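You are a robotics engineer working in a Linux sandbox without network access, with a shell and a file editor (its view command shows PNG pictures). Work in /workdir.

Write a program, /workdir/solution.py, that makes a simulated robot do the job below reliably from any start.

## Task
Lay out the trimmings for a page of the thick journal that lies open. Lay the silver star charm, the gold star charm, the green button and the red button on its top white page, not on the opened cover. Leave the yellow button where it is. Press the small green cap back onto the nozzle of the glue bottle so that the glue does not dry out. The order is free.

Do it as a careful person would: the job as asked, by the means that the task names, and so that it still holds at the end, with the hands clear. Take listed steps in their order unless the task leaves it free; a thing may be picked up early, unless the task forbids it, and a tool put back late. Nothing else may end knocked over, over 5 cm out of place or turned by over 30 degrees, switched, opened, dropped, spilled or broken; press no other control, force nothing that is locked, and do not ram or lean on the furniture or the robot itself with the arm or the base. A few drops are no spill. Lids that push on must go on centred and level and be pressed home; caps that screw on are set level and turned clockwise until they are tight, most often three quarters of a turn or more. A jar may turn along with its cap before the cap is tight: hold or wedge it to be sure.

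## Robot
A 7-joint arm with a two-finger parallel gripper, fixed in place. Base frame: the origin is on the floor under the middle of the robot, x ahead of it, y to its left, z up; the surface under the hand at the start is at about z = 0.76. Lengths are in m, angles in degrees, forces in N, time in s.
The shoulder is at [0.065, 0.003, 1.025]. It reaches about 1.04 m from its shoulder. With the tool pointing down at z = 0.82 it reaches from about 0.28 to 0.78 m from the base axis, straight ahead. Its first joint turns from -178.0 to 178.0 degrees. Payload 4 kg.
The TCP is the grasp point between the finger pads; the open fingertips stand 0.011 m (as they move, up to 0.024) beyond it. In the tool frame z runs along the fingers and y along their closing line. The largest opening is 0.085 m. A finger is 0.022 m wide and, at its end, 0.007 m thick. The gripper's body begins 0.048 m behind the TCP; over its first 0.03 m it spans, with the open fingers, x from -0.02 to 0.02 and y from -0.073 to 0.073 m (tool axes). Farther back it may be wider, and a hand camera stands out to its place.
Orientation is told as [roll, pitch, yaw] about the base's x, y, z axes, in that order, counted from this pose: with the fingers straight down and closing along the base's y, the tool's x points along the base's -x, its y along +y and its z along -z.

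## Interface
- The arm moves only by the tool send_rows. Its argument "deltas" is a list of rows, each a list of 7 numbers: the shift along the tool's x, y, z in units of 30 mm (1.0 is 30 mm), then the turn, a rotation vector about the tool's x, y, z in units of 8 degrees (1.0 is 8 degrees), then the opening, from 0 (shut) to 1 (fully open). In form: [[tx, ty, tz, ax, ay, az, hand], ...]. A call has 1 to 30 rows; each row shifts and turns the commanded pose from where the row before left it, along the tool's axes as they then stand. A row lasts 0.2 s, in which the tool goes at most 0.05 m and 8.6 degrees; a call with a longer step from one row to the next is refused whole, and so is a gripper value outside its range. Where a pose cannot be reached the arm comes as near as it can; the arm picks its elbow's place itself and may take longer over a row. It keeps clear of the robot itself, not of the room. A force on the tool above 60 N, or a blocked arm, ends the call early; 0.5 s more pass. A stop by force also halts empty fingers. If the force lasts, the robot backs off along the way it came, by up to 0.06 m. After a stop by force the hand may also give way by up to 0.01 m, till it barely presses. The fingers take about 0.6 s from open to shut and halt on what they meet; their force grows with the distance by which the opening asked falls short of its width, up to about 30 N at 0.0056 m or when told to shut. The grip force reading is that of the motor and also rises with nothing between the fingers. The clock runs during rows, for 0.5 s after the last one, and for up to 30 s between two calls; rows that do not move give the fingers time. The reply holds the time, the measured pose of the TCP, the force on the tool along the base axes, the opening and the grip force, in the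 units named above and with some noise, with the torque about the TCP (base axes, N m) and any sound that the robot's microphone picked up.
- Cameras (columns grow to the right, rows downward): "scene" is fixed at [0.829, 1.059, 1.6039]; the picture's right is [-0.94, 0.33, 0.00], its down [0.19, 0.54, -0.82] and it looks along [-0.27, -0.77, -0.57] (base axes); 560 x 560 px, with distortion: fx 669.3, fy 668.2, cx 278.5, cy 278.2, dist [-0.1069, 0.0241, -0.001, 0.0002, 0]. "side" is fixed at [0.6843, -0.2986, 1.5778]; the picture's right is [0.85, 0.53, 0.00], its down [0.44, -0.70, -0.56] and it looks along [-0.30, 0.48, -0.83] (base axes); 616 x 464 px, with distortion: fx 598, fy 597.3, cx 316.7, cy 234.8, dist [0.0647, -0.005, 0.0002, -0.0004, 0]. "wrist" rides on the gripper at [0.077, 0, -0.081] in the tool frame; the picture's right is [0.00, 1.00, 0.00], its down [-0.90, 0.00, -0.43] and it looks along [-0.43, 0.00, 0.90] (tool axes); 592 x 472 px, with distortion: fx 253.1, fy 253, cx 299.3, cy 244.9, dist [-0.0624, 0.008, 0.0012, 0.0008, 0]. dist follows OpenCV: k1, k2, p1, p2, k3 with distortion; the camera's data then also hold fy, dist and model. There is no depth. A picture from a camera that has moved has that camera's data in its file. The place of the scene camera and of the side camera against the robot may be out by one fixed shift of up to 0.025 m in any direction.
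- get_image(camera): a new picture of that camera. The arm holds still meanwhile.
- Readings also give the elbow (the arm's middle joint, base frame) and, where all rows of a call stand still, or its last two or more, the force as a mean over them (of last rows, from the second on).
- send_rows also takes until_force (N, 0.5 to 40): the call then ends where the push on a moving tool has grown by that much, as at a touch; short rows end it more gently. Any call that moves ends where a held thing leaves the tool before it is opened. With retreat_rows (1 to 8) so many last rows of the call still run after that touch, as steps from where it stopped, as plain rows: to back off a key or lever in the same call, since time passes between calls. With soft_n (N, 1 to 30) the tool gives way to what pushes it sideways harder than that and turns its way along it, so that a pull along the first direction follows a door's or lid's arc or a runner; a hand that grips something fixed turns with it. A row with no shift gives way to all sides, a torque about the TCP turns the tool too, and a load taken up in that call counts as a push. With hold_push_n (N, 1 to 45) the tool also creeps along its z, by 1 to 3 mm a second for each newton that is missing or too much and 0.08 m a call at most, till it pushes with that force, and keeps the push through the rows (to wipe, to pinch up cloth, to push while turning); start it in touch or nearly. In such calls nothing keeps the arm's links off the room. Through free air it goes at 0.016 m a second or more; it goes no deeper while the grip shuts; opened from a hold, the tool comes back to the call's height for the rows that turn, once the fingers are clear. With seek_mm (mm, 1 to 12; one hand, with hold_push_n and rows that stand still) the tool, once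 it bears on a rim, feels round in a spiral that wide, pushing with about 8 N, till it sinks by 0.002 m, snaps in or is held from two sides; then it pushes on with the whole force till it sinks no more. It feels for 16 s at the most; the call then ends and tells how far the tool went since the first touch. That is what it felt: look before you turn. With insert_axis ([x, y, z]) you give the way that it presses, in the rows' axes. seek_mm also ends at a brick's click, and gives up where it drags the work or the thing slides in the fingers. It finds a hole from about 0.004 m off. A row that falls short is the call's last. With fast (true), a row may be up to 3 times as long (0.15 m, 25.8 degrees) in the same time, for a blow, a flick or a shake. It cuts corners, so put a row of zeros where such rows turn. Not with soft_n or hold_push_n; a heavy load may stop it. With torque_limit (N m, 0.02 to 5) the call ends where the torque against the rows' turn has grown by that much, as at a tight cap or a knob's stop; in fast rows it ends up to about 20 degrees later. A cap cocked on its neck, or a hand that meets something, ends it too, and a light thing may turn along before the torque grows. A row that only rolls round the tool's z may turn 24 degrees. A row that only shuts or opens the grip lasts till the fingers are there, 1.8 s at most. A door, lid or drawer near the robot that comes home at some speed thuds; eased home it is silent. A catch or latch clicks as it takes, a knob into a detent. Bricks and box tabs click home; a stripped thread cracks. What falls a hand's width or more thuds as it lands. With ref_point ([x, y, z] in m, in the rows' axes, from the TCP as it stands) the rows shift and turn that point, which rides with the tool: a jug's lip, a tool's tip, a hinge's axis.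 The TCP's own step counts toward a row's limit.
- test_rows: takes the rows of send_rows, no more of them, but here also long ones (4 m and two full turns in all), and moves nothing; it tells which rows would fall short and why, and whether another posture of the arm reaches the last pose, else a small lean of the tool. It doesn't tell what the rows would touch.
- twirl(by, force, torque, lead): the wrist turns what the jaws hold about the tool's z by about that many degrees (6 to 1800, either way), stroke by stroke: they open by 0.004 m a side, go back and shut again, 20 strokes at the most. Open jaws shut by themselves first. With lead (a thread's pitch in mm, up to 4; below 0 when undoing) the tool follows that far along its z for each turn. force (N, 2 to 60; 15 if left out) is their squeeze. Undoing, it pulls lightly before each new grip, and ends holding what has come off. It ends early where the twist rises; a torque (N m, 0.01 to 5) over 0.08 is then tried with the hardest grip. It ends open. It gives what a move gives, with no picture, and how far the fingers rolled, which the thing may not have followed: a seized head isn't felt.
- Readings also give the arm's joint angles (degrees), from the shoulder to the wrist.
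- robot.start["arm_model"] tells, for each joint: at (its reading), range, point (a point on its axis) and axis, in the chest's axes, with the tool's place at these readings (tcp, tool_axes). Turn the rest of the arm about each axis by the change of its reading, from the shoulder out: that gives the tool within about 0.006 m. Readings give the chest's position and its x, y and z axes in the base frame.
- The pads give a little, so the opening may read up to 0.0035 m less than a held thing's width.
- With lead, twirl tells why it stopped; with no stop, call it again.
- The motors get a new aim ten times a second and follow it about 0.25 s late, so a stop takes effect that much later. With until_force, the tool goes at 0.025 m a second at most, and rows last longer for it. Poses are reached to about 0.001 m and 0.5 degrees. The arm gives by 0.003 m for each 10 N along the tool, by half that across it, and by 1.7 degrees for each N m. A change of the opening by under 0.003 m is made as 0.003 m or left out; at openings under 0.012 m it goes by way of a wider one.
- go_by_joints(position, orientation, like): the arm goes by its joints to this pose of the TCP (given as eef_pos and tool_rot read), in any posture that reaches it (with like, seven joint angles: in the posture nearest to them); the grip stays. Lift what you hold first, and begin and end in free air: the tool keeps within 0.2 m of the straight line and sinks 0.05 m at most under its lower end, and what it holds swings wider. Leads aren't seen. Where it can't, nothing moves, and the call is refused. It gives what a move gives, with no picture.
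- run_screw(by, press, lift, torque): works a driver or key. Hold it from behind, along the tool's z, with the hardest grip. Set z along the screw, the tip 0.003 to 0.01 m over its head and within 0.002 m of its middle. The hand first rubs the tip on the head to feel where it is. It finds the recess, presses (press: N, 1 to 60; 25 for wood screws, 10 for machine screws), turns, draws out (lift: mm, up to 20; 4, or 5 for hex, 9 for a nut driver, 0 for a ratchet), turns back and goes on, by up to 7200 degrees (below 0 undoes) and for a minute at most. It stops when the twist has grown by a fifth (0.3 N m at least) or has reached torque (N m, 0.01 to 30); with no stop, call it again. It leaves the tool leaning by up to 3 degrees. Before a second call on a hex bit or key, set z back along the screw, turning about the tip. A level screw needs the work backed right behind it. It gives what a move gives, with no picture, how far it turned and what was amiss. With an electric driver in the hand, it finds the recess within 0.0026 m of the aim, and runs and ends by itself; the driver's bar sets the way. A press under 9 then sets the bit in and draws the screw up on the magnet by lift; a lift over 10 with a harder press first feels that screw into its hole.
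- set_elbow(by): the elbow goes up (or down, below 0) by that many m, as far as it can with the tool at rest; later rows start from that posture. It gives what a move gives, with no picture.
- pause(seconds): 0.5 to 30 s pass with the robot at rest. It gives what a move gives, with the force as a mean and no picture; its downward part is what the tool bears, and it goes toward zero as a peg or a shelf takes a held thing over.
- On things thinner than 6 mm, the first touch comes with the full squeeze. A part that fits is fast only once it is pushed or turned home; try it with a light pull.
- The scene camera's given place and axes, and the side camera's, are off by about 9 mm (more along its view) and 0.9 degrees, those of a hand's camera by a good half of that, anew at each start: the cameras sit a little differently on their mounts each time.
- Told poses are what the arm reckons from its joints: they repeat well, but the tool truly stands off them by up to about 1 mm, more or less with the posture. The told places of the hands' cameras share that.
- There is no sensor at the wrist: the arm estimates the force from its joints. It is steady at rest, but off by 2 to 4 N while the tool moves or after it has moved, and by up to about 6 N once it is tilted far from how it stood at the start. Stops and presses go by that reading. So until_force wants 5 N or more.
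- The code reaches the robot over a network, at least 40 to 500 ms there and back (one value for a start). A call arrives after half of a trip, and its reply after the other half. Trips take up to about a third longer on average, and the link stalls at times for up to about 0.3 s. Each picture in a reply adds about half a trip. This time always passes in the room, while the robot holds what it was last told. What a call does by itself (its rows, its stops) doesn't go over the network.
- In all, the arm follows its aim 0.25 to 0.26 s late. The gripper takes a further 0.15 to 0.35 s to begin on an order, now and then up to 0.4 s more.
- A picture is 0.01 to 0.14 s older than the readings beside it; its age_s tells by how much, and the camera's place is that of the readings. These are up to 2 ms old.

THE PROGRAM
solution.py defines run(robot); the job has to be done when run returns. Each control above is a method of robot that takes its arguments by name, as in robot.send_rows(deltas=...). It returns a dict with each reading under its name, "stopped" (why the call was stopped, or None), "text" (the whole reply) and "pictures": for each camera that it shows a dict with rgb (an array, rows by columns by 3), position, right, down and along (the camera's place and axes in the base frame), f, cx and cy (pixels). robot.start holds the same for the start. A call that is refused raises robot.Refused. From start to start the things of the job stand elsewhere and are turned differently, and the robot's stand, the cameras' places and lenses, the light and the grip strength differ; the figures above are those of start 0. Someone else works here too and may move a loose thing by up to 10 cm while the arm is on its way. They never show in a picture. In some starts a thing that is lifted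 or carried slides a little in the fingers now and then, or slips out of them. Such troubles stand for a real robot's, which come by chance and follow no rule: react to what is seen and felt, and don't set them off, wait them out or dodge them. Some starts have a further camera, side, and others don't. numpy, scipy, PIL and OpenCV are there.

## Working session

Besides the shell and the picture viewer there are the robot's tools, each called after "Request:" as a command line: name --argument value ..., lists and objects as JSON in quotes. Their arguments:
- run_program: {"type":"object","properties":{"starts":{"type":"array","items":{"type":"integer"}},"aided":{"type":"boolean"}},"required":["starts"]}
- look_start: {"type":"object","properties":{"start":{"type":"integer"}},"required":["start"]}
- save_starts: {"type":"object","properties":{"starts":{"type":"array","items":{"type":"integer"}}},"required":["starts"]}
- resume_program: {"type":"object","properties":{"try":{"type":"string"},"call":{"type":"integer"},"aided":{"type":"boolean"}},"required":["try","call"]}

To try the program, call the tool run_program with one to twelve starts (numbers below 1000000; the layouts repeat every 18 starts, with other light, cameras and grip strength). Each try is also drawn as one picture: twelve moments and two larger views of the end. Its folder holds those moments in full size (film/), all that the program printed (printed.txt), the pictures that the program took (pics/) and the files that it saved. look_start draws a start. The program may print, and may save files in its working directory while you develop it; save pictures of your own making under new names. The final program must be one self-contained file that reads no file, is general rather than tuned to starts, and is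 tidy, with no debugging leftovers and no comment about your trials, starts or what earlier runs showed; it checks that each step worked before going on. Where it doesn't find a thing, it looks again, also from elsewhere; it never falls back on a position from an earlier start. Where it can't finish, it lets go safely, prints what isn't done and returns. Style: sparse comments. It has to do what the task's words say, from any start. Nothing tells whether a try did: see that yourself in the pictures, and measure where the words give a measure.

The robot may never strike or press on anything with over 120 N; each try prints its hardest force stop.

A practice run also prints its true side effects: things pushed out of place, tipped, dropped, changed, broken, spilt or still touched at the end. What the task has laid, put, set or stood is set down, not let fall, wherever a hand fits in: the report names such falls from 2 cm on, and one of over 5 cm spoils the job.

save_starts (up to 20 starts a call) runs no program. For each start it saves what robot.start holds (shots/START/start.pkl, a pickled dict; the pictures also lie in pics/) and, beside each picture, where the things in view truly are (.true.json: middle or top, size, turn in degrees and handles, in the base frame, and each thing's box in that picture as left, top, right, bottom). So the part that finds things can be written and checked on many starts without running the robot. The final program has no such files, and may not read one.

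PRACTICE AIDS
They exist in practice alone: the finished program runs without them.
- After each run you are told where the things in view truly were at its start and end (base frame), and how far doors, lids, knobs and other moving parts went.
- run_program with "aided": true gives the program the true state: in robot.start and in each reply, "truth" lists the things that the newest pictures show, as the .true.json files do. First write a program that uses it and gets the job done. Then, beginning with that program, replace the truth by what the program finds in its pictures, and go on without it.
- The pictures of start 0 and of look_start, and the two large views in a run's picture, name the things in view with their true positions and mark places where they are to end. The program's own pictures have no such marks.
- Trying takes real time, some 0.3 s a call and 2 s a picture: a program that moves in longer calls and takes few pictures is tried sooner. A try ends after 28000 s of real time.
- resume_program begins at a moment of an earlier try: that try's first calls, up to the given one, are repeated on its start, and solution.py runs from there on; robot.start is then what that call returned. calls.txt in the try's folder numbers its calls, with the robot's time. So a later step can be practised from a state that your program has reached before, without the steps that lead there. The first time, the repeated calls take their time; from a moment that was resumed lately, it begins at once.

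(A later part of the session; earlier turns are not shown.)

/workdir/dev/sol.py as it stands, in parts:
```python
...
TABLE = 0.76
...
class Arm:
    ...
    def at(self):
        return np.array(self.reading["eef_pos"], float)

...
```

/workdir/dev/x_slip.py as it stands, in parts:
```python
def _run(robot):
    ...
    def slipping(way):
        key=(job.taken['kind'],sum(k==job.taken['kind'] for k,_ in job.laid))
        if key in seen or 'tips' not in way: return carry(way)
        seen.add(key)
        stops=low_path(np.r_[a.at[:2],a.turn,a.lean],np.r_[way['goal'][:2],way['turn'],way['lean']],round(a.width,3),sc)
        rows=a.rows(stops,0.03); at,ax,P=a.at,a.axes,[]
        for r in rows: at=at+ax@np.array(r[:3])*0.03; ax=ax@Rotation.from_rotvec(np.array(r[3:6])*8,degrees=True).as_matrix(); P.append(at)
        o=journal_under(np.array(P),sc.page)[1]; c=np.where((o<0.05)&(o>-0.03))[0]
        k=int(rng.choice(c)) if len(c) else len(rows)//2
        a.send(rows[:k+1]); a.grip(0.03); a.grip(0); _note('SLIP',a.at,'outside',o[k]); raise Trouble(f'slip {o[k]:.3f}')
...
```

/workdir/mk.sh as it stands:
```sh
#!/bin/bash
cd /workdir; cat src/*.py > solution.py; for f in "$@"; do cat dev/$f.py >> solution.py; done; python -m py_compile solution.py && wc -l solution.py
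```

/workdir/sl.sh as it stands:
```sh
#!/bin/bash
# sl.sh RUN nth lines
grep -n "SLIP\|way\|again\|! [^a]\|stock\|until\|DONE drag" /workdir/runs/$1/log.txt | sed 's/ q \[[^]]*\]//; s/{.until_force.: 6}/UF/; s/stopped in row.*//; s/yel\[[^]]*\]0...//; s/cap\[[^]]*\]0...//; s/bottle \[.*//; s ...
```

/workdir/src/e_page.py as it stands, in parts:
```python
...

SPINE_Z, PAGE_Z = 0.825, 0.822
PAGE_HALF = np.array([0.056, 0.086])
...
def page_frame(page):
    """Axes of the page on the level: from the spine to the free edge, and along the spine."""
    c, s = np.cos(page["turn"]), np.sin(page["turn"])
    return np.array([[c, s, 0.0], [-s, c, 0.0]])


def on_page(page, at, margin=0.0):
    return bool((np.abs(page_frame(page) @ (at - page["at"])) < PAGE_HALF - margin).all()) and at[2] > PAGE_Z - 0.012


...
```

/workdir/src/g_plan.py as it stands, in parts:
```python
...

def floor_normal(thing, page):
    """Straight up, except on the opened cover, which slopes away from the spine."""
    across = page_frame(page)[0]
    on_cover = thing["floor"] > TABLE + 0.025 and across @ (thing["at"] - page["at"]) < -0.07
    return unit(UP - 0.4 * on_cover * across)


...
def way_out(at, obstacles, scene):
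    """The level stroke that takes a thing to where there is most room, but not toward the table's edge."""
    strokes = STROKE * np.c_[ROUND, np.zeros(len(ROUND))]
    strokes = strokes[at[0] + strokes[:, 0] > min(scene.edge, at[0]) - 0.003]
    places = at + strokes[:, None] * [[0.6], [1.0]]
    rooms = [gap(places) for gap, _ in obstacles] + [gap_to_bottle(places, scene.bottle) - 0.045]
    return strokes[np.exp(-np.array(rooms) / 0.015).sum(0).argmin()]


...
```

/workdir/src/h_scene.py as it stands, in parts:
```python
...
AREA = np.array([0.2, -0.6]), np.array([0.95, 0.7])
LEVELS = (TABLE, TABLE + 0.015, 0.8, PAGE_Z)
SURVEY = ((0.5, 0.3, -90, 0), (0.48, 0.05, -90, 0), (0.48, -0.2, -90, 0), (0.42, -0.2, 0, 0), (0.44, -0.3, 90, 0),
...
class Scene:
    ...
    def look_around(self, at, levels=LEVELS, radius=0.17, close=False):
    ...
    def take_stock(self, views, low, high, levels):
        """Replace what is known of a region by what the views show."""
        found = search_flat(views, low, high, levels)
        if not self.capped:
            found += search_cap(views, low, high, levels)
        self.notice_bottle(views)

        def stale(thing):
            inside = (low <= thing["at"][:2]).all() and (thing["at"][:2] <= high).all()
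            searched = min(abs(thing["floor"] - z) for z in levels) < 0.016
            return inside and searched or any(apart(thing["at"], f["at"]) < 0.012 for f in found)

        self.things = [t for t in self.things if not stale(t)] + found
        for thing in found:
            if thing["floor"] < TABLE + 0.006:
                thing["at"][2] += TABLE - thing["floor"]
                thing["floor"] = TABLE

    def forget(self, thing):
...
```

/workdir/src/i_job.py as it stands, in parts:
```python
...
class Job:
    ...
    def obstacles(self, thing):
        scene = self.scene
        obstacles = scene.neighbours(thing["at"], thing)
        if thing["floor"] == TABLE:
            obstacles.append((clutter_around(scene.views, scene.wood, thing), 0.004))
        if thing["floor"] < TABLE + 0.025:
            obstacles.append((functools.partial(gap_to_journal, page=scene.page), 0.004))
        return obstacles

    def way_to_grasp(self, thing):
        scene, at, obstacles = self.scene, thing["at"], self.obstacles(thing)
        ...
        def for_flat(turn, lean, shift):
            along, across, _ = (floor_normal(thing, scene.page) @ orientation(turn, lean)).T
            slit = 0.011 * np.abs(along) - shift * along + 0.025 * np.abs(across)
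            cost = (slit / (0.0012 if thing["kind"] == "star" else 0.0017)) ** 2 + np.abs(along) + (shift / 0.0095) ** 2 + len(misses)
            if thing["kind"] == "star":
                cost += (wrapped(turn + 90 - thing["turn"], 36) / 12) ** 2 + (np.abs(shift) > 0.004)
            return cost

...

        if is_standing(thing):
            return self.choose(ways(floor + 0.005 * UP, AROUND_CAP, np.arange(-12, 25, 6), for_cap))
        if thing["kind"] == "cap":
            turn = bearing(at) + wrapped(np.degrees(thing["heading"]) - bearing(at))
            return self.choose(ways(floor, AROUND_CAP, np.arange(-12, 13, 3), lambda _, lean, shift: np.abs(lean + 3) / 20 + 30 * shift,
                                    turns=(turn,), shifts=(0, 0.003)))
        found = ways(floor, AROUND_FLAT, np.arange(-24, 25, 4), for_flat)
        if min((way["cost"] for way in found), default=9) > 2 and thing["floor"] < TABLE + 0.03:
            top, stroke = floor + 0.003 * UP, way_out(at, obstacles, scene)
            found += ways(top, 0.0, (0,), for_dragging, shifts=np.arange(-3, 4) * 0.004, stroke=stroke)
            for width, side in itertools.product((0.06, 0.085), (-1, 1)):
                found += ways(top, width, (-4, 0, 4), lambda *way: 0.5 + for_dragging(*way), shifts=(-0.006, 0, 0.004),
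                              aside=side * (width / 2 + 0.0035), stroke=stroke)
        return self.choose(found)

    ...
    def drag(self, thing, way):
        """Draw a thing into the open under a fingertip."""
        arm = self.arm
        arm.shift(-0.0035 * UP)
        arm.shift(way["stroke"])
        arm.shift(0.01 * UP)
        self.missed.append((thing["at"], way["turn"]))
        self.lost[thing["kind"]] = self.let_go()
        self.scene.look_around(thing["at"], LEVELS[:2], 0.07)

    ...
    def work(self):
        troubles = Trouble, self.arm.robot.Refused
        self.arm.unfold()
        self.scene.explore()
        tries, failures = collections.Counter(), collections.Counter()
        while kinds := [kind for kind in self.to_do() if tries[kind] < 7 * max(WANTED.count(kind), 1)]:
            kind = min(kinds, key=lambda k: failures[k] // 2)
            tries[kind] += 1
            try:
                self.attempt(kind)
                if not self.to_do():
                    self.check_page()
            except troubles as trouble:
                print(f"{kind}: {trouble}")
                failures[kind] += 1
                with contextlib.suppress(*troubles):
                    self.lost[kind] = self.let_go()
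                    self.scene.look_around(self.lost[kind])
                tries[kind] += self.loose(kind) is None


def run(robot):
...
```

Request:
run_program --starts '[1,12]'

```text
start 1: the program ran to its end; ended at 495 s after 273 calls; force stops 0; side effects: none; picture: runs/020_start1/film.png
truly, at the start (base frame, m): star charm middle [0.464, 0.412, 0.761], turned -24.0 degrees; journal's first page top [0.769, 0.149, 0.84], turned 14.0 degrees; button middle [0.457, -0.024, 0.762], turned -141.0 degrees; button middle [0.629, 0.273, 0.762], turned 90.0 degrees; star charm middle [0.408, 0.149, 0.761], turned 11.0 degrees; glue bottle middle [0.535, 0.268, 0.845], turned -75.0 degrees
truly, at the end (base frame, m): star charm middle [0.761, 0.101, 0.824], turned 13.0 degrees; journal's first page top [0.774, 0.151, 0.822], turned 14.0 degrees; button middle [0.749, 0.144, 0.824], turned 78.0 degrees; button middle [0.783, 0.202, 0.824], turned -87.0 degrees; star charm middle [0.736, 0.191, 0.824], turned 16.0 degrees; glue bottle middle [0.535, 0.268, 0.845], turned -75.0 degrees; journal cover middle [0.654, 0.123, 0.81], turned to 190.0 degrees (shut 0.0, open 190.0); first journal insert middle [0.768, 0.149, 0.817], turned to -0.0 degrees (shut 0.0, open 180.0); second journal insert middle [0.768, 0.151, 0.806], turned to -0.0 degrees (shut 0.0, open 175.0); third journal insert middle [0.771, 0.152, 0.794], turned to -0.0 degrees (shut 0.0, open 160.0); journal middle [0.771, 0.145, 0.78], turned -1.0 degrees; button middle [0.585, 0.048, 0.762], turned -90.0 degrees; glue cap middle [0.52, 0.198, 0.771], turned -90.0 degrees; seahorse chipboard shape middle [0.71, -0.051, 0.775], turned -90.0 degrees; lighthouse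 chipboard shape middle [0.712, -0.08, 0.775], turned -90.0 degrees; jellyfish chipboard shape middle [0.805, -0.058, 0.775], turned -90.0 degrees
truly, parts that move: journal cover turns from 0 (shut) to 190 (open) degrees: 190 at the start, 190 to 190 on the way, 190 at the end; first journal insert turns from 0 (shut) to 180 (open) degrees: 15.7 at the start, -0 to 15.7 on the way, -0 at the end; second journal insert turns from 0 (shut) to 175 (open) degrees: -0 at the start, -0 to -0 on the way, -0 at the end; third journal insert turns from 0 (shut) to 160 (open) degrees: -0 at the start, -0 to -0 on the way, -0 at the end; trinket box lid turns from 0 (shut) to 110 (open) degrees: -0 at the start, -0 to -0 on the way, -0 at the end
star: slip 0.044
star: slip 0.018
green button: slip 0.016
green button: it is not where it was
red button: slip 0.035
green button: it was not caught
green button: it was not caught
[]

start 12: the program ran to its end; ended at 586 s after 282 calls; force stops 0; side effects: none; picture: runs/020_start12/film.png
truly, at the start (base frame, m): star charm middle [0.517, 0.052, 0.761], turned 134.0 degrees; journal's first page top [0.705, 0.139, 0.836], turned -29.0 degrees; button middle [0.562, -0.313, 0.762], turned -108.0 degrees; button middle [0.44, -0.049, 0.762], turned 11.0 degrees; star charm middle [0.512, -0.145, 0.761], turned 83.0 degrees; glue bottle middle [0.41, -0.113, 0.845], turned -179.0 degrees
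truly, at the end (base frame, m): star charm middle [0.684, 0.152, 0.824], turned 133.0 degrees; journal's first page top [0.708, 0.137, 0.822], turned -29.0 degrees; button middle [0.709, 0.19, 0.824], turned -94.0 degrees; button middle [0.704, 0.087, 0.824], turned 14.0 degrees; star charm middle [0.662, 0.109, 0.824], turned 125.0 degrees; glue bottle middle [0.41, -0.113, 0.845], turned -179.0 degrees; first journal insert middle [0.702, 0.14, 0.817], turned to -0.0 degrees (shut 0.0, open 180.0); second journal insert middle [0.704, 0.141, 0.806], turned to -0.0 degrees (shut 0.0, open 175.0); journal cover middle [0.602, 0.199, 0.81], turned to 190.0 degrees (shut 0.0, open 190.0); third journal insert middle [0.707, 0.14, 0.794], turned to -0.0 degrees (shut 0.0, open 160.0); journal middle [0.702, 0.135, 0.78], turned -44.0 degrees; seahorse chipboard shape middle [0.66, -0.051, 0.775], turned -90.0 degrees; lighthouse chipboard shape middle [0.662, -0.08, 0.775], turned -90.0 degrees; jellyfish chipboard shape middle [0.755, -0.058, 0.775], turned -90.0 degrees; sailing boat chipboard shape middle [0.648, -0.117, 0.775], turned -90.0 degrees; chipboard backing board middle [0.767, -0.102, 0.773], turned -90.0 degrees
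truly, parts that move: journal cover turns from 0 (shut) to 190 (open) degrees: 190 at the start, 190 to 190 on the way, 190 at the end; first journal insert turns from 0 (shut) to 180 (open) degrees: 12.5 at the start, -0 to 12.5 on the way, -0 at the end; second journal insert turns from 0 (shut) to 175 (open) degrees: -0 at the start, -0 to -0 on the way, -0 at the end; third journal insert turns from 0 (shut) to 160 (open) degrees: -0 at the start, -0 to -0 on the way, -0 at the end; trinket box lid turns from 0 (shut) to 110 (open) degrees: -0 at the start, -0 to -0 on the way, -0 at the end
star: slip -0.025
star: slip -0.027
green button: slip 0.040
red button: slip -0.007
star: it is not where it was
star: it was not caught
star: it was not caught
star: it was not caught
star: it was not caught
star: it was not caught
[]
```

```bash
cd /workdir && ./sl.sh 020_start12 2 200 | grep -v "stock\|0.78[34]\|0.84[56]" | cut -c1-120 | tail -42 ; echo; ./sl.sh 020_start1 3 200 | grep -v "stock\|0.783\|0.84[56]" | cut -c1-120 | head -32
```

```text
96:SLIP [0.6444, 0.1008, 0.8634] outside -0.0265
97:  ! lay Trouble('slip -0.027') 
110:  way [0.4425, -0.0478, 0.7852] 16.7616 -12.0 0.029 None cost 1.621 
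116:  again green button ([-0.1, -0.3, 0.0], 0.98)
118:    send 5 UF at [0.4423, -0.048, 0.7857] turn 17 lean -12.0 w 0.0284 
125:SLIP [0.6319, 0.0318, 0.8627] outside 0.0397
126:  ! lay Trouble('slip 0.040') 
139:  way [0.6366, 0.0336, 0.7947] -110.6649 0.0 0.029 None cost 0.0156 
145:  again green button ([0.5, 0.6, 0.0], 0.94)
147:    send 19 UF at [0.6362, 0.0339, 0.7971] turn -111 lean -0.1 w 0.0284 
158:  again green button ([-0.9, -0.6, 0.0], 0.98)
171:  again red button ([-0.6, 0.0, 0.0], 0.94)
181:SLIP [0.6766, 0.0586, 0.8636] outside -0.0072
182:  ! lay Trouble('slip -0.007') 
195:  way [0.6763, 0.0588, 0.8437] 101.449 0.0 0.029 None cost 0.0056 
201:  again red button ([0.0, -0.7, 0.0], 0.98)
214:  again red button ([-0.2, 1.3, 0.0], 0.94)
221:  way [0.6457, 0.0991, 0.8449] 111.6038 0.0 0.029 None cost 0.0571 
227:  again star None
246:  again star ([-0.2, 0.6, 0.0], 0.91)
248:    send 14 UF at [0.6638, 0.1619, 0.8491] turn -81 lean 0.1 w 0.028 
249:    send 11 UF at [0.6634, 0.1618, 0.8489] turn -81 lean 0.2 w 0.028 
252:  ! grasp Trouble('it was not caught') 
271:  again star ([-0.9, 0.4, 0.0], 0.85)
273:    send 14 UF at [0.6625, 0.1611, 0.8472] turn -15 lean -0.1 w 0.0288 
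276:  ! grasp Trouble('it was not caught') 
295:  again star ([-1.0, -0.2, 0.0], 0.88)
297:    send 14 UF at [0.6588, 0.1462, 0.8472] turn 20 lean 0.0 w 0.0288 
300:  ! grasp Trouble('it was not caught') 
319:  again star ([-0.6, 0.2, 0.0], 0.87)
321:    send 14 UF at [0.6597, 0.1549, 0.8471] turn -9 lean 0.1 w 0.0284 
324:  ! grasp Trouble('it was not caught') 
337:  way [0.6559, 0.1374, 0.8448] 61.1889 0.0 0.029 None cost 1.1818 
343:  again star ([-0.8, -0.8, 0.0], 0.88)
345:    send 14 UF at [0.6556, 0.1371, 0.847] turn 61 lean 0.0 w 0.0288 
348:  ! grasp Trouble('it was not caught') 
367:  again star ([0.1, -0.4, 0.0], 0.88)
381:  again star ([-1.2, -1.2, 0.0], 0.87)

127:SLIP [0.6847, 0.2369, 0.8637] outside 0.0159
128:  ! lay Trouble('slip 0.016') 
141:  way [0.6534, 0.2383, 0.7931] -81.3883 4.0 0.06 [-0.0078, 0.029, 0.0] cost 8.5633 
147:  again green button None
166:  again red button ([1.2, -1.5, 0.0], 0.97)
175:SLIP [0.5731, 0.0698, 0.8526] outside 0.0349
176:  ! lay Trouble('slip 0.035') 
194:  again red button ([-0.0, 0.8, 0.0], 0.98)
207:  again red button ([0.8, -1.1, 0.0], 0.98)
214:  way [0.7037, 0.2536, 0.7998] 104.8439 0.0 0.0 [-0.0078, 0.029, 0.0] cost 2.6199 
221:  again star ([0.4, -2.2, 0.0], 0.82)
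223:    send 19 UF at [0.7041, 0.2519, 0.7997] turn 105 lean -0.3 w 0.0 
238:DONE drag ['star', 'red button'] False
240:  way [0.6988, 0.2731, 0.8003] -84.8505 0.0 0.029 None cost 0.0112 
246:  again star ([0.7, -1.1, 0.0], 0.95)
248:    send 14 UF at [0.6993, 0.2726, 0.7966] turn -85 lean 0.3 w 0.0288 
259:  again star ([-1.3, 1.1, 0.0], 0.61)
266:  way [0.6864, 0.2535, 0.799] 93.2831 -8.0 0.029 None cost 2.7133 
272:  again green button ([-0.6, 0.4, 0.0], 0.91)
276:    send 19 UF at [0.6857, 0.2543, 0.7978] turn 93 lean -8.3 w 0.0288 
279:  ! grasp Trouble('it was not caught') 
292:  way [0.6844, 0.2522, 0.8019] 93.3787 -4.0 0.029 None cost 3.5069 
298:  again green button ([0.8, 1.7, 0.0], 0.88)
300:    send 19 UF at [0.6853, 0.2536, 0.7973] turn 93 lean -4.0 w 0.0285 
303:  ! grasp Trouble('it was not caught') 
316:  way [0.6888, 0.2543, 0.8005] 69.267 0.0 0.0 [-0.0078, 0.029, 0.0] cost 4.4407 
324:  again green button ([0.2, -0.4, 0.0], 0.92)
326:    send 19 UF at [0.6887, 0.2537, 0.8003] turn 69 lean 0.6 w 0.0 
341:DONE drag ['star', 'red button', 'star'] False
343:  way [0.6785, 0.2708, 0.7948] -78.3594 0.0 0.029 None cost 0.0008 
349:  again green button ([0.1, 1.5, 0.0], 0.91)
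351:    send 14 UF at [0.6783, 0.2726, 0.7964] turn -78 lean 0.1 w 0.0288 
```

```bash
cd /workdir && python - <<'E'
def sub(f,a,b):
    s=open(f).read(); assert s.count(a)==1,(f,a,s.count(a)); open(f,'w').write(s.replace(a,b))
G='src/g_plan.py'; J='src/i_job.py'; E='src/e_page.py'; H='src/h_scene.py'
sub(G,'''def floor_normal(''','''def gap_to_spine(points, page):
    return np.maximum((points - page["at"]) @ page_frame(page)[0] + 0.06, points[..., 2] - SPINE_Z).min(-1)


def floor_normal(''')
sub(G,'''    return strokes[np.exp(''','''    if on_page(scene.page, at, -0.005):
        rooms.append(page_margin(scene.page, places).min(-1))
    return strokes[np.exp(''')
sub(E,'''def on_page(page, at, margin=0.0):
    return bool((np.abs(page_frame(page) @ (at - page["at"])) < PAGE_HALF - margin).all()) and at[2] > PAGE_Z - 0.012
''','''def page_margin(page, points):
    return (PAGE_HALF - np.abs((points - page["at"]) @ page_frame(page).T)).min(-1)


def on_page(page, at, margin):
    return page_margin(page, at) > margin and at[2] > PAGE_Z - 0.012
''')
sub(J,'''            obstacles.append((functools.partial(gap_to_journal, page=scene.page), 0.004))
''','''            obstacles.append((functools.partial(gap_to_journal, page=scene.page), 0.004))
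        if on_page(scene.page, thing["at"], -0.005):
            obstacles.append((functools.partial(gap_to_spine, page=scene.page), 0.003))
''')
sub(J,''' default=9) > 2 and thing["floor"] < TABLE + 0.03:''',''' default=9) > 2:''')
sub(J,'''self.scene.look_around(thing["at"], LEVELS[:2], 0.07)''','''self.scene.look_around(thing["at"], radius=0.07)''')
sub(H,'''            if thing["floor"] < TABLE + 0.006:
                thing["at"][2] += TABLE - thing["floor"]
                thing["floor"] = TABLE
''','''            level = min(LEVELS, key=lambda z: abs(z - thing["floor"]))
            if thing["floor"] < TABLE or abs(level - thing["floor"]) < 0.007:
                thing["at"][2] += level - thing["floor"]
                thing["floor"] = level
''')
sub(H,'LEVELS = (TABLE, TABLE + 0.015, 0.8, PAGE_Z)','LEVELS = (TABLE, MAT_Z, 0.8, PAGE_Z)')
sub(E,'SPINE_Z, PAGE_Z = 0.825, 0.822','MAT_Z, SPINE_Z, PAGE_Z = 0.774, 0.825, 0.822')
sub(J,'troubles = Trouble, self.arm.robot.Refused','troubles = Trouble, self.arm.robot.Refused, ValueError, cv2.error')
E
sed -i 's/c=np.where((o<0.05)&(o>-0.03))/c=np.where((o<0.035)\&(o>-0.005))/' dev/x_slip.py; ./mk.sh hook x_slip
```

```text
1426 solution.py
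```

Request:
run_program --starts '[5,2]'

```text
start 5: the program ran to its end; ended at 411 s after 215 calls; force stops 0; side effects: none; picture: runs/021_start5/film.png
truly, at the start (base frame, m): star charm middle [0.431, 0.108, 0.761], turned -100.0 degrees; journal's first page top [0.704, 0.222, 0.838], turned -27.0 degrees; button middle [0.474, 0.432, 0.762], turned -4.0 degrees; button middle [0.501, 0.026, 0.762], turned 18.0 degrees; star charm middle [0.369, 0.478, 0.761], turned 20.0 degrees; glue bottle middle [0.53, 0.447, 0.845], turned 134.0 degrees; glue cap middle [0.47, 0.247, 0.771], turned -90.0 degrees; journal cover middle [0.602, 0.279, 0.796], turned to 190.0 degrees (shut 0.0, open 190.0); button middle [0.535, 0.097, 0.762], turned -90.0 degrees; first journal insert middle [0.699, 0.224, 0.832], turned to 14.1 degrees (shut 0.0, open 180.0)
truly, at the end (base frame, m): star charm middle [0.663, 0.193, 0.824], turned -90.0 degrees; journal's first page top [0.708, 0.22, 0.822], turned -27.0 degrees; button middle [0.705, 0.171, 0.824], turned 157.0 degrees; button middle [0.687, 0.239, 0.824], turned 32.0 degrees; star charm middle [0.728, 0.212, 0.824], turned 27.0 degrees; glue bottle middle [0.53, 0.447, 0.845], turned 134.0 degrees; first journal insert middle [0.702, 0.223, 0.817], turned to -0.0 degrees (shut 0.0, open 180.0); second journal insert middle [0.704, 0.224, 0.806], turned to -0.0 degrees (shut 0.0, open 175.0); journal cover middle [0.6, 0.279, 0.81], turned to 190.0 degrees (shut 0.0, open 190.0); third journal insert middle [0.707, 0.223, 0.794], turned to -0.0 degrees (shut 0.0, open 160.0); journal middle [0.702, 0.218, 0.78], turned -43.0 degrees; button middle [0.535, 0.097, 0.762], turned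 -90.0 degrees; glue cap middle [0.47, 0.247, 0.771], turned -90.0 degrees; seahorse chipboard shape middle [0.66, -0.001, 0.775], turned -90.0 degrees; lighthouse chipboard shape middle [0.662, -0.03, 0.775], turned -90.0 degrees; jellyfish chipboard shape middle [0.755, -0.008, 0.775], turned -90.0 degrees
truly, parts that move: journal cover turns from 0 (shut) to 190 (open) degrees: 190 at the start, 190 to 190 on the way, 190 at the end; first journal insert turns from 0 (shut) to 180 (open) degrees: 14.1 at the start, -0 to 14.1 on the way, -0 at the end; second journal insert turns from 0 (shut) to 175 (open) degrees: -0 at the start, -0 to -0 on the way, -0 at the end; third journal insert turns from 0 (shut) to 160 (open) degrees: -0 at the start, -0 to -0 on the way, -0 at the end; trinket box lid turns from 0 (shut) to 110 (open) degrees: -0 at the start, -0 to -0 on the way, -0 at the end
star: slip 0.006
star: slip 0.012
green button: slip 0.020
red button: slip 0.004
[]

start 2: the program ran to its end; ended at 501 s after 259 calls; force stops 1, the hardest at 60 N; side effects: none; picture: runs/021_start2/film.png
truly, at the start (base frame, m): star charm middle [0.482, -0.186, 0.761], turned 9.0 degrees; journal's first page top [0.715, 0.171, 0.822], turned -142.0 degrees; button middle [0.474, -0.112, 0.762], turned -71.0 degrees; button middle [0.386, -0.248, 0.762], turned -161.0 degrees; star charm middle [0.294, 0.028, 0.761], turned 99.0 degrees; glue bottle middle [0.366, 0.039, 0.845], turned -74.0 degrees; glue cap middle [0.42, -0.105, 0.771], turned -90.0 degrees; button middle [0.485, -0.255, 0.762], turned -90.0 degrees; kelp chipboard shape middle [0.6, -0.111, 0.775], turned -90.0 degrees; sailing boat chipboard shape middle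 [0.598, -0.067, 0.775], turned -90.0 degrees; starfish sticker middle [0.621, -0.192, 0.774], its own corners [[0.601, -0.166, 0.774], [0.601, -0.218, 0.774], [0.651, -0.218, 0.774], [0.651, -0.166, 0.774]], 100% lying open; kelp sticker middle [0.593, -0.254, 0.774], its own corners [[0.579, -0.225, 0.774], [0.579, -0.282, 0.774], [0.607, -0.282, 0.774], [0.607, -0.225, 0.774]], 100% lying open; lighthouse chipboard shape middle [0.612, -0.03, 0.775], turned -90.0 degrees; fair winds sticker middle [0.626, -0.254, 0.774], its own corners [[0.614, -0.225, 0.774], [0.614, -0.282, 0.774], [0.638, -0.282, 0.774], [0.638, -0.225, 0.774]], 100% lying open; seahorse chipboard shape middle [0.61, -0.001, 0.775], turned -90.0 degrees; herring sticker middle [0.67, -0.255, 0.774], its own corners [[0.646, -0.227, 0.774], [0.646, -0.283, 0.774], [0.694, -0.283, 0.774], [0.694, -0.227, 0.774]], 100% lying open
truly, at the end (base frame, m): star charm middle [0.707, 0.224, 0.824], turned 54.0 degrees; journal's first page top [0.715, 0.171, 0.822], turned -142.0 degrees; button middle [0.697, 0.158, 0.824], turned -49.0 degrees; button middle [0.675, 0.199, 0.824], turned -145.0 degrees; star charm middle [0.725, 0.124, 0.824], turned 88.0 degrees; glue bottle middle [0.366, 0.039, 0.845], turned -74.0 degrees; first journal insert middle [0.72, 0.176, 0.817], turned to -0.0 degrees (shut 0.0, open 180.0); second journal insert middle [0.72, 0.174, 0.806], turned to -0.0 degrees (shut 0.0, open 175.0); third journal insert middle [0.718, 0.171, 0.794], turned to -0.0 degrees (shut 0.0, open 160.0); journal middle [0.715, 0.178, 0.78], turned -157.0 degrees; journal cover middle [0.814, 0.246, 0.815], turned to 186.0 degrees (shut 0.0, open 190.0); seahorse chipboard shape middle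 [0.61, -0.001, 0.775], turned -90.0 degrees; jellyfish chipboard shape middle [0.705, -0.008, 0.775], turned -90.0 degrees; lighthouse chipboard shape middle [0.612, -0.03, 0.775], turned -90.0 degrees; striped paper square middle [0.772, -0.031, 0.777], its own corners [[0.746, -0.018, 0.777], [0.76, -0.057, 0.777], [0.798, -0.044, 0.777], [0.785, -0.005, 0.777]], 100% lying open; octopus paper square middle [0.774, -0.03, 0.776], its own corners [[0.76, -0.005, 0.776], [0.749, -0.044, 0.776], [0.788, -0.056, 0.776], [0.8, -0.016, 0.776]], 100% lying open
truly, parts that move: first journal insert turns from 0 (shut) to 180 (open) degrees: -0 at the start, -0 to -0 on the way, -0 at the end; second journal insert turns from 0 (shut) to 175 (open) degrees: -0 at the start, -0 to -0 on the way, -0 at the end; third journal insert turns from 0 (shut) to 160 (open) degrees: -0 at the start, -0 to -0 on the way, -0 at the end; journal cover turns from 0 (shut) to 190 (open) degrees: 186 at the start, 186 to 186 on the way, 186 at the end; trinket box lid turns from 0 (shut) to 110 (open) degrees: -0 at the start, -0 to -0 on the way, -0 at the end
star: slip 0.014
star: it was not caught
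green button: slip 0.014
red button: slip 0.030
star: it was not caught
star: slip 0.001
[]
```

```bash
cd /workdir && grep -n "stopped" runs/021_start2/log.txt | grep -v until_force | cut -c1-200; n=$(grep -n "stopped" runs/021_start2/log.txt | grep -v until_force | head -1 | cut -d: -f1); sed -n "$((n-12)),$((n+6))p" runs/021_start2/log.txt | cut -c1-190; grep -n -i "60\b" runs/021_start2/calls.txt | grep -i "force" | head -3 | cut -c1-300
```

```text
224:    send 2  at [0.2848, -0.0016, 0.7878] turn -25 lean -3.7 w 0.0108 F [0.6, -1.3, 3.2] q [10, 26, 18, 144, -32, 18, 12] t 334.9 stopped in row 1: the force on the 
DONE lay ['green button', 'red button'] False
DONE attempt ['green button', 'red button'] False
  way [0.285, -0.0011, 0.7841] -24.4258 -4.0 0.029 None cost 2.1951 rank 0
    send 11  at [0.285, -0.0012, 1.0509] turn -24 lean -3.7 w 0.0852 F [1.3, -1.7, -1.1] q [30, -10, 26, 114, 3, 78, -28] t 327.3  
   look 46
  bottle True [0.3656, 0.0391, 0.8985]
    send 5  at [0.2838, -0.0019, 0.8293] turn -24 lean -4.2 w 0.0283 F [0.8, -0.9, -1.2] q [21, 18, 29, 141, -20, 29, 0] t 329.4  
   look 47
  again star ([0.0, 0.6, 0.0], 0.84)
    send 2  at [0.2855, 0.0005, 0.795] turn -24 lean -4.2 w 0.0283 F [0.8, -0.2, 1.8] q [14, 25, 21, 143, -30, 20, 10] t 330.9  
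    send 1  at [0.2855, -0.0007, 0.7953] turn -25 lean -4.1 w 0.0283 F [1.0, 0.5, 1.3] q [13, 24, 21, 143, -30, 20, 10] t 331.8  
    send 5 {'until_force': 6} at [0.2848, -0.0006, 0.7843] turn -25 lean -4.1 w 0.0283 F [1.1, 1.3, 1.1] q [10, 27, 17, 144, -32, 17, 12] t 333.6 stopped in row 5: the force on the 
    send 2  at [0.2848, -0.0016, 0.7878] turn -25 lean -3.7 w 0.0108 F [0.6, -1.3, 3.2] q [10, 26, 18, 144, -32, 18, 12] t 334.9 stopped in row 1: the force on the 
    send 2  at [0.2842, -0.0009, 0.7868] turn -25 lean -4.1 w 0.0288 F [2.6, -0.3, 2.1] q [11, 26, 18, 144, -32, 18, 12] t 336.2  
  ! grasp Trouble('it was not caught') 
  ! attempt Trouble('it was not caught') 
    send 3  at [0.2843, -0.001, 0.8321] turn -25 lean -4.0 w 0.0288 F [1.4, -1.2, -0.6] q [22, 17, 30, 141, -20, 29, 0] t 337.5  
    send 5  at [0.2849, -0.0009, 1.0498] turn -25 lean -3.8 w 0.0288 F [-1.5, -1.4, -1.8] q [32, -10, 29, 114, 3, 78, -30] t 339.2  
    send 11  at [0.3601, -0.0016, 1.0499] turn -101 lean 5.0 w 0.0852 F [1.0, -2.0, -1.8] q [24, 0, 20, 106, 5, 75, -106] t 342.1  
```

```bash
cd /workdir && cat > dev/g_stats.py <<'E'
import re,glob,sys
rows=[]
for f in sorted(glob.glob('/workdir/runs/0*/log.txt')):
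    if f.split('/')[3][:3]<sys.argv[1]: continue
    L=open(f).read().split('\n')
    for i,l in enumerate(L):
        if l.startswith('DONE grasp') or '! grasp' in l:
            ag=[x for x in L[max(0,i-9):i] if 'again' in x]; w=[x for x in L[max(0,i-16):i] if x.startswith('  way')]; uf=[x for x in L[max(0,i-5):i] if 'until_force' in x]
            if not(ag and w and uf): continue
            kind=ag[-1].split()[1]; lean=float(w[-1].split(']')[1].split()[1]); z=float(uf[-1].split(']')[0].split(',')[-1]); cost=float(w[-1].split('cost')[1].split()[0])
            rows.append((kind,lean,'DONE' in l,z,cost,f.split('/')[3],i))
import collections
c=collections.Counter((k[:4] if k in('star','cap') else 'butt',abs(l),'table' if z<0.79 else 'off',ok) for k,l,ok,z,*_ in rows)
for k in sorted(c): print(k,c[k])
for r in rows:
    if r[0]=='star' and (r[1]!=0 or not r[2]) and r[5][:3]>='020': print(r)
E
python dev/g_stats.py 011; ./sl.sh 021_start2 1 12
```

```text
('butt', 0.0, 'off', True) 9
('butt', 0.0, 'table', True) 21
('butt', 4.0, 'off', False) 1
('butt', 4.0, 'off', True) 1
('butt', 4.0, 'table', True) 1
('butt', 8.0, 'off', False) 1
('butt', 12.0, 'table', True) 4
('butt', 20.0, 'table', True) 1
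('cap', 0.0, 'table', True) 4
('cap', 3.0, 'table', True) 2
('star', 0.0, 'off', False) 5
('star', 0.0, 'off', True) 6
('star', 0.0, 'table', False) 1
('star', 0.0, 'table', True) 30
('star', 4.0, 'off', False) 1
('star', 4.0, 'table', False) 9
('star', 0.0, False, 0.8489, 0.0104, '020_start12', 251)
('star', 0.0, False, 0.8472, 1.2115, '020_start12', 275)
('star', 0.0, False, 0.8472, 1.1178, '020_start12', 299)
('star', 0.0, False, 0.8471, 4.1292, '020_start12', 323)
('star', 0.0, False, 0.847, 1.1818, '020_start12', 347)
('star', 4.0, False, 0.7845, 1.4424, '021_start2', 90)
('star', -4.0, False, 0.7843, 2.1951, '021_start2', 225)
41:SLIP [0.6325, 0.1559, 0.8929] outside 0.0141
42:  ! lay Trouble('slip 0.014') 
54:stock 6.7s red[0.474, -0.112, 0.762]0.93  gre[0.386, -0.248, 0.762]0.91 sta[0.294, 0.027, 0.762]0.76  sta[0.632, 0.155, 0.776]0.86 
55:  way [0.2807, -0.0169, 0.7747] -17.3643 -4.0 0.085 [-0.0, -0.03, 0.0] cost 3.4509 
61:  again star ([-0.6, 1.0, 0.0], 0.87)
63:    send 14 UF at [0.2812, -0.015, 0.7739] turn -17 lean -3.8 w 0.0852 
76:stock 1.1s red[0.474, -0.112, 0.762]0.93  gre[0.386, -0.248, 0.762]0.91  sta[0.632, 0.155, 0.776]0.86 sta[0.293, -0.003, 0.762]0.80 
77:DONE drag [] False
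79:  way [0.2922, -0.0045, 0.7841] -102.7725 4.0 0.029 None cost 1.4424 
85:  again star ([0.2, 1.4, 0.0], 0.9)
88:    send 5 UF at [0.293, -0.0036, 0.7845] turn -103 lean 4.2 w 0.0281 
91:  ! grasp Trouble('it was not caught') 
```

```bash
cd /workdir && sed -i 's/(0.0012 if thing\["kind"\] == "star" else 0.0017)/(0.0003 if thing["kind"] == "star" else 0.0017)/' src/i_job.py && sed -i "s/if r\[0\]=='star' and (r\[1\]!=0 or not r\[2\]) and r\[5\]\[:3\]>='020'/if r[1]==0 and not r[2] and r[3]<0.83/" dev/g_stats.py && python dev/g_stats.py 011 | tail -1; python - <<'E'
import subprocess,re
o=subprocess.run('python /workdir/dev/g_stats.py 011 | tail -1',shell=True,capture_output=True,text=True).stdout
r=eval(o); L=open(f'/workdir/runs/{r[5]}/log.txt').read().split('\n')
for l in L[r[6]-13:r[6]+1]: print(re.sub(r' q \[[^]]*\]','',l)[:150])
E
```

```text
('star', 0.0, False, 0.7835, 0.0707, '012_start2', 38)
  way [0.4805, -0.1861, 0.7834] -11.8727 0.0 0.0 cost 0.0707 rank 0
    send 9  at [0.4798, -0.1863, 1.0483] turn -12 lean 0.2 w 0.0852 F [0.7, -0.6, -2.0] t 74.5  
   look 11
  bottle False [0.3653, 0.0391, 0.8982]
    send 5  at [0.4803, -0.1862, 0.828] turn -12 lean 0.1 w 0.0283 F [1.0, -0.6, -0.2] t 76.5  
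   look 12
  again star ([-0.8, 0.2, 0.0], 0.94)
    send 2  at [0.4792, -0.1855, 0.7953] turn -12 lean 0.1 w 0.0283 F [0.3, -0.2, -1.5] t 78.1  
    send 1  at [0.4805, -0.1865, 0.7948] turn -12 lean 0.1 w 0.0283 F [0.3, -0.2, -1.3] t 79.0  
    send 1  at [0.4793, -0.1859, 0.7949] turn -12 lean 0.1 w 0.0283 F [0.9, 0.2, -0.6] t 79.9  
    send 5 {'until_force': 6} at [0.4794, -0.1862, 0.7835] turn -12 lean 0.0 w 0.0283 F [0.9, -1.1, 0.5] t 81.7 stopped in row 5: the force on the 
    send 2  at [0.4799, -0.1859, 0.7837] turn -12 lean 0.1 w 0.0 F [0.6, -2.2, 1.1] t 83.2  
    send 2  at [0.4798, -0.186, 0.7836] turn -12 lean 0.0 w 0.0288 F [0.0, -1.9, -1.1] t 84.7  
  ! grasp Trouble('it was not caught') 
```

```bash
cd /workdir && ./mk.sh hook
```

```text
1409 solution.py
```

Request:
run_program --starts '[38,43,48]'

```text
start 38: the program ran to its end; ended at 334 s after 163 calls; force stops 0; side effects: none; picture: runs/022_start38/film.png
truly, at the start (base frame, m): star charm middle [0.482, -0.186, 0.761], turned 9.0 degrees; journal's first page top [0.715, 0.171, 0.822], turned -142.0 degrees; button middle [0.474, -0.112, 0.762], turned -71.0 degrees; button middle [0.386, -0.248, 0.762], turned -161.0 degrees; star charm middle [0.294, 0.028, 0.761], turned 99.0 degrees; glue bottle middle [0.366, 0.039, 0.845], turned -74.0 degrees; glue cap middle [0.42, -0.105, 0.771], turned -90.0 degrees; button middle [0.485, -0.255, 0.762], turned -90.0 degrees; kelp chipboard shape middle [0.6, -0.111, 0.775], turned -90.0 degrees; kelp sticker middle [0.593, -0.254, 0.774], its own corners [[0.579, -0.225, 0.774], [0.579, -0.282, 0.774], [0.607, -0.282, 0.774], [0.607, -0.225, 0.774]], 100% lying open; sailing boat chipboard shape middle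 [0.598, -0.067, 0.775], turned -90.0 degrees; starfish sticker middle [0.621, -0.192, 0.774], its own corners [[0.601, -0.166, 0.774], [0.601, -0.218, 0.774], [0.651, -0.218, 0.774], [0.651, -0.166, 0.774]], 100% lying open; fair winds sticker middle [0.626, -0.254, 0.774], its own corners [[0.614, -0.225, 0.774], [0.614, -0.282, 0.774], [0.638, -0.282, 0.774], [0.638, -0.225, 0.774]], 100% lying open; lighthouse chipboard shape middle [0.612, -0.03, 0.775], turned -90.0 degrees; seahorse chipboard shape middle [0.61, -0.001, 0.775], turned -90.0 degrees; herring sticker middle [0.67, -0.255, 0.774], its own corners [[0.646, -0.227, 0.774], [0.646, -0.283, 0.774], [0.694, -0.283, 0.774], [0.694, -0.227, 0.774]], 100% lying open
truly, at the end (base frame, m): star charm middle [0.671, 0.193, 0.824], turned 7.0 degrees; journal's first page top [0.715, 0.171, 0.822], turned -142.0 degrees; button middle [0.706, 0.223, 0.824], turned -63.0 degrees; button middle [0.725, 0.123, 0.824], turned -157.0 degrees; star charm middle [0.694, 0.162, 0.824], turned 99.0 degrees; glue bottle middle [0.364, 0.039, 0.845], turned -74.0 degrees; glue cap middle [0.364, 0.039, 0.922], turned -85.0 degrees; seahorse chipboard shape middle [0.61, -0.001, 0.775], turned -90.0 degrees; lighthouse chipboard shape middle [0.612, -0.03, 0.775], turned -90.0 degrees; sailing boat chipboard shape middle [0.598, -0.067, 0.775], turned -90.0 degrees; first journal insert middle [0.72, 0.176, 0.817], turned to -0.0 degrees (shut 0.0, open 180.0); second journal insert middle [0.72, 0.174, 0.806], turned to -0.0 degrees (shut 0.0, open 175.0); third journal insert middle [0.718, 0.171, 0.794], turned to -0.0 degrees (shut 0.0, open 160.0); kelp chipboard shape middle [0.6, -0.111, 0.775], turned -90.0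 degrees; journal middle [0.715, 0.178, 0.78], turned -157.0 degrees; jellyfish chipboard shape middle [0.705, -0.008, 0.775], turned -90.0 degrees
truly, parts that move: first journal insert turns from 0 (shut) to 180 (open) degrees: -0 at the start, -0 to -0 on the way, -0 at the end; second journal insert turns from 0 (shut) to 175 (open) degrees: -0 at the start, -0 to -0 on the way, -0 at the end; third journal insert turns from 0 (shut) to 160 (open) degrees: -0 at the start, -0 to -0 on the way, -0 at the end; journal cover turns from 0 (shut) to 190 (open) degrees: 186 at the start, 186 to 186 on the way, 186 at the end; trinket box lid turns from 0 (shut) to 110 (open) degrees: -0 at the start, -0 to -0 on the way, -0 at the end
done

start 43: the program ran to its end; ended at 262 s after 125 calls; force stops 0; side effects: none; picture: runs/022_start43/film.png
truly, at the start (base frame, m): star charm middle [0.493, 0.176, 0.761], turned 148.0 degrees; journal's first page top [0.77, 0.183, 0.835], turned -60.0 degrees; button middle [0.352, -0.059, 0.762], turned -24.0 degrees; button middle [0.517, -0.238, 0.762], turned -148.0 degrees; star charm middle [0.536, -0.066, 0.761], turned -39.0 degrees; glue bottle middle [0.421, 0.184, 0.845], turned -35.0 degrees
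truly, at the end (base frame, m): star charm middle [0.718, 0.182, 0.824], turned 150.0 degrees; journal's first page top [0.772, 0.18, 0.822], turned -60.0 degrees; button middle [0.782, 0.164, 0.824], turned -17.0 degrees; button middle [0.761, 0.202, 0.824], turned -107.0 degrees; star charm middle [0.743, 0.137, 0.824], turned -31.0 degrees; glue bottle middle [0.421, 0.184, 0.845], turned -35.0 degrees; glue cap middle [0.421, 0.184, 0.922], turned -69.0 degrees; seahorse chipboard shape middle [0.66, -0.001, 0.775], turned -90.0 degrees; lighthouse chipboard shape middle [0.662, -0.03, 0.775], turned -90.0 degrees; sailing boat chipboard shape middle [0.648, -0.067, 0.775], turned -90.0 degrees; kelp chipboard shape middle [0.65, -0.111, 0.775], turned -90.0 degrees; first journal insert middle [0.768, 0.186, 0.817], turned to -0.0 degrees (shut 0.0, open 180.0); journal cover middle [0.713, 0.289, 0.81], turned to 190.0 degrees (shut 0.0, open 190.0); second journal insert middle [0.77, 0.186, 0.806], turned to -0.0 degrees (shut 0.0, open 175.0); third journal insert middle [0.772, 0.184, 0.794], turned to -0.0 degrees (shut 0.0, open 160.0); button middle [0.535, -0.196, 0.762], turned -90.0 degrees
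truly, parts that move: first journal insert turns from 0 (shut) to 180 (open) degrees: 11.3 at the start, -0 to 11.3 on the way, -0 at the end; second journal insert turns from 0 (shut) to 175 (open) degrees: -0 at the start, -0 to -0 on the way, -0 at the end; journal cover turns from 0 (shut) to 190 (open) degrees: 190 at the start, 190 to 190 on the way, 190 at the end; third journal insert turns from 0 (shut) to 160 (open) degrees: -0 at the start, -0 to -0 on the way, -0 at the end; trinket box lid turns from 0 (shut) to 110 (open) degrees: -0 at the start, -0 to -0 on the way, -0 at the end
done

start 48: the program ran to its end; ended at 245 s after 147 calls; force stops 0; side effects: none; picture: runs/022_start48/film.png
truly, at the start (base frame, m): star charm middle [0.517, 0.052, 0.761], turned 134.0 degrees; journal's first page top [0.705, 0.139, 0.836], turned -29.0 degrees; button middle [0.562, -0.313, 0.762], turned -108.0 degrees; button middle [0.44, -0.049, 0.762], turned 11.0 degrees; star charm middle [0.512, -0.145, 0.761], turned 83.0 degrees; glue bottle middle [0.41, -0.113, 0.845], turned -179.0 degrees; glue cap middle [0.47, -0.13, 0.771], turned -90.0 degrees; button middle [0.535, -0.28, 0.762], turned -90.0 degrees; kelp chipboard shape middle [0.65, -0.161, 0.775], turned -90.0 degrees; sailing boat chipboard shape middle [0.648, -0.117, 0.775], turned -90.0 degrees; kelp sticker middle [0.643, -0.304, 0.774], its own corners [[0.629, -0.275, 0.774], [0.629, -0.332, 0.774], [0.657, -0.332, 0.774], [0.657, -0.275, 0.774]], 100% lying open; starfish sticker middle [0.671, -0.242, 0.774], its own corners [[0.651, -0.216, 0.774], [0.651, -0.268, 0.774], [0.701, -0.268, 0.774], [0.701, -0.217, 0.774]], 100% lying open
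truly, at the end (base frame, m): star charm middle [0.688, 0.15, 0.824], turned 141.0 degrees; journal's first page top [0.708, 0.137, 0.822], turned -29.0 degrees; button middle [0.71, 0.191, 0.824], turned -102.0 degrees; button middle [0.706, 0.087, 0.824], turned 16.0 degrees; star charm middle [0.663, 0.111, 0.824], turned 89.0 degrees; glue bottle middle [0.41, -0.113, 0.845], turned -179.0 degrees; glue cap middle [0.41, -0.113, 0.922], turned -88.0 degrees; journal cover middle [0.601, 0.199, 0.81], turned to 190.0 degrees (shut 0.0, open 190.0); first journal insert middle [0.702, 0.14, 0.817], turned to -0.0 degrees (shut 0.0, open 180.0); second journal insert middle [0.704, 0.141, 0.806], turned to -0.0 degrees (shut 0.0, open 175.0); third journal insert middle [0.707, 0.14, 0.794], turned to -0.0 degrees (shut 0.0, open 160.0); journal middle [0.702, 0.135, 0.78], turned -44.0 degrees; seahorse chipboard shape middle [0.66, -0.051, 0.775], turned -90.0 degrees; lighthouse chipboard shape middle [0.662, -0.08, 0.775], turned -90.0 degrees; sailing boat chipboard shape middle [0.648, -0.117, 0.775], turned -90.0 degrees; kelp chipboard shape middle [0.65, -0.161, 0.775], turned -90.0 degrees
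truly, parts that move: journal cover turns from 0 (shut) to 190 (open) degrees: 190 at the start, 190 to 190 on the way, 190 at the end; first journal insert turns from 0 (shut) to 180 (open) degrees: 12.5 at the start, -0 to 12.5 on the way, -0 at the end; second journal insert turns from 0 (shut) to 175 (open) degrees: -0 at the start, -0 to -0 on the way, -0 at the end; third journal insert turns from 0 (shut) to 160 (open) degrees: -0 at the start, -0 to -0 on the way, -0 at the end; trinket box lid turns from 0 (shut) to 110 (open) degrees: -0 at the start, -0 to -0 on the way, -0 at the end
green button: it slipped from the fingers
done
```

```bash
cd /workdir; tail -34 runs/022_start38/log.txt | sed 's/ q \[[^]]*\]//; s/{.until_force.: 6}/UF/; s/stopped in row.*//' | cut -c1-130 | head -28; for s in 38 43 48; do grep -c "DONE drag" runs/022_start$s/log.txt; done; grep -B1 -A3 "! send" runs/022_start48/log.txt | cut -c1-200
```

```text
   look 42
  again cap ([0.3, -0.4, -0.1], 0.94)
    send 2  at [0.4201, -0.1047, 0.8125] turn 2 lean 0.0 w 0.0215 F [-0.8, -0.4, 0.3] t 289.9  
    send 6 UF at [0.42, -0.1049, 0.7888] turn 2 lean 0.1 w 0.0215 F [-0.6, -0.7, -0.3] t 292.0  
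    send 2  at [0.42, -0.1049, 0.7891] turn 2 lean 0.1 w 0.0128 F [-0.3, -0.9, 0.0] t 293.6  
DONE grasp ['star', 'star', 'green button', 'red button'] False
  way [0.3655, 0.0396, 0.9426] 7.366 0.0 None None cost 0.0585 rank 0
    send 11  at [0.3661, 0.04, 0.9836] turn 7 lean 0.2 w 0.0128 F [0.4, -0.2, 1.3] t 297.2  
   look 43
  bottle True [0.3638, 0.0393, 0.8986]
    send 1  at [0.3647, 0.0394, 0.9655] turn 7 lean -0.5 w 0.0128 F [0.1, -0.3, 0.9] t 298.7  
    send 9 UF at [0.3644, 0.0397, 0.9419] turn 7 lean -0.5 w 0.0128 F [-0.3, -0.3, 2.6] t 301.2 
    send 1  at [0.3649, 0.0394, 0.9417] turn 7 lean -0.2 w 0.0128 F [-0.3, -0.8, 5.9] t 302.2  
    send 1  at [0.365, 0.0393, 0.9419] turn 7 lean -0.1 w 0.0128 F [-0.2, -0.9, 10.4] t 303.2  
    send 1  at [0.3654, 0.0395, 0.9406] turn 7 lean 0.1 w 0.0128 F [-0.7, -1.6, 13.0] t 304.4  : snap
    send 1  at [0.3656, 0.0395, 0.9406] turn 7 lean -0.2 w 0.0128 F [-0.4, -0.8, 5.7] t 305.5  
    send 2  at [0.3654, 0.0394, 0.9407] turn 7 lean -0.4 w 0.0255 F [-0.6, -0.5, 1.2] t 307.5  
    send 3  at [0.365, 0.0392, 0.9783] turn 7 lean -0.2 w 0.0255 F [0.3, -0.7, -0.4] t 309.1  
    send 1  at [0.3644, 0.0389, 0.9799] turn 7 lean -0.0 w 0.0853 F [0.1, -1.0, -0.7] t 310.8  
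   look 44
DONE check_cap ['star', 'star', 'green button', 'red button'] True
DONE cap_bottle ['star', 'star', 'green button', 'red button'] True
DONE attempt ['star', 'star', 'green button', 'red button'] True
    send 13  at [0.6595, 0.1564, 1.0494] turn -85 lean 5.1 w 0.0853 F [-0.6, -0.4, -0.1] t 315.1  
   look 45
    send 14  at [0.7143, 0.1733, 1.0497] turn 15 lean 20.3 w 0.0853 F [0.1, 0.8, 0.6] t 319.9  
   look 46
    send 14  at [0.6581, 0.1615, 1.0509] turn 115 lean 5.5 w 0.0853 F [0.3, 0.1, 1.1] t 324.1  
2
0
0
    send 7 {'until_force': 6} at [0.7059, 0.0853, 0.8486] turn 18 lean -0.1 w 0.0216 F [-0.4, -0.1, 0.3] q [12, 57, 11, 51, -10, 73, 15] t 131.7 stopped in row 6: the force on the 
  ! send Trouble('it slipped from the fingers') at [0.7063, 0.0859, 0.8494] turn 18 lean 0.0 w 0.0 F [-0.8, 0.8, 2.6] q [12, 57, 11, 51, -10, 73, 15] t 133.0 stopped in row 4: the force on the 
  ! lay Trouble('it slipped from the fingers') 
  ! attempt Trouble('it slipped from the fingers') 
    send 3  at [0.7056, 0.0858, 0.8796] turn 18 lean 0.0 w 0.0 F [1.5, 1.4, -0.8] q [11, 55, 11, 49, -9, 77, 15] t 134.0 stopped in row 3: the held thing l 
```

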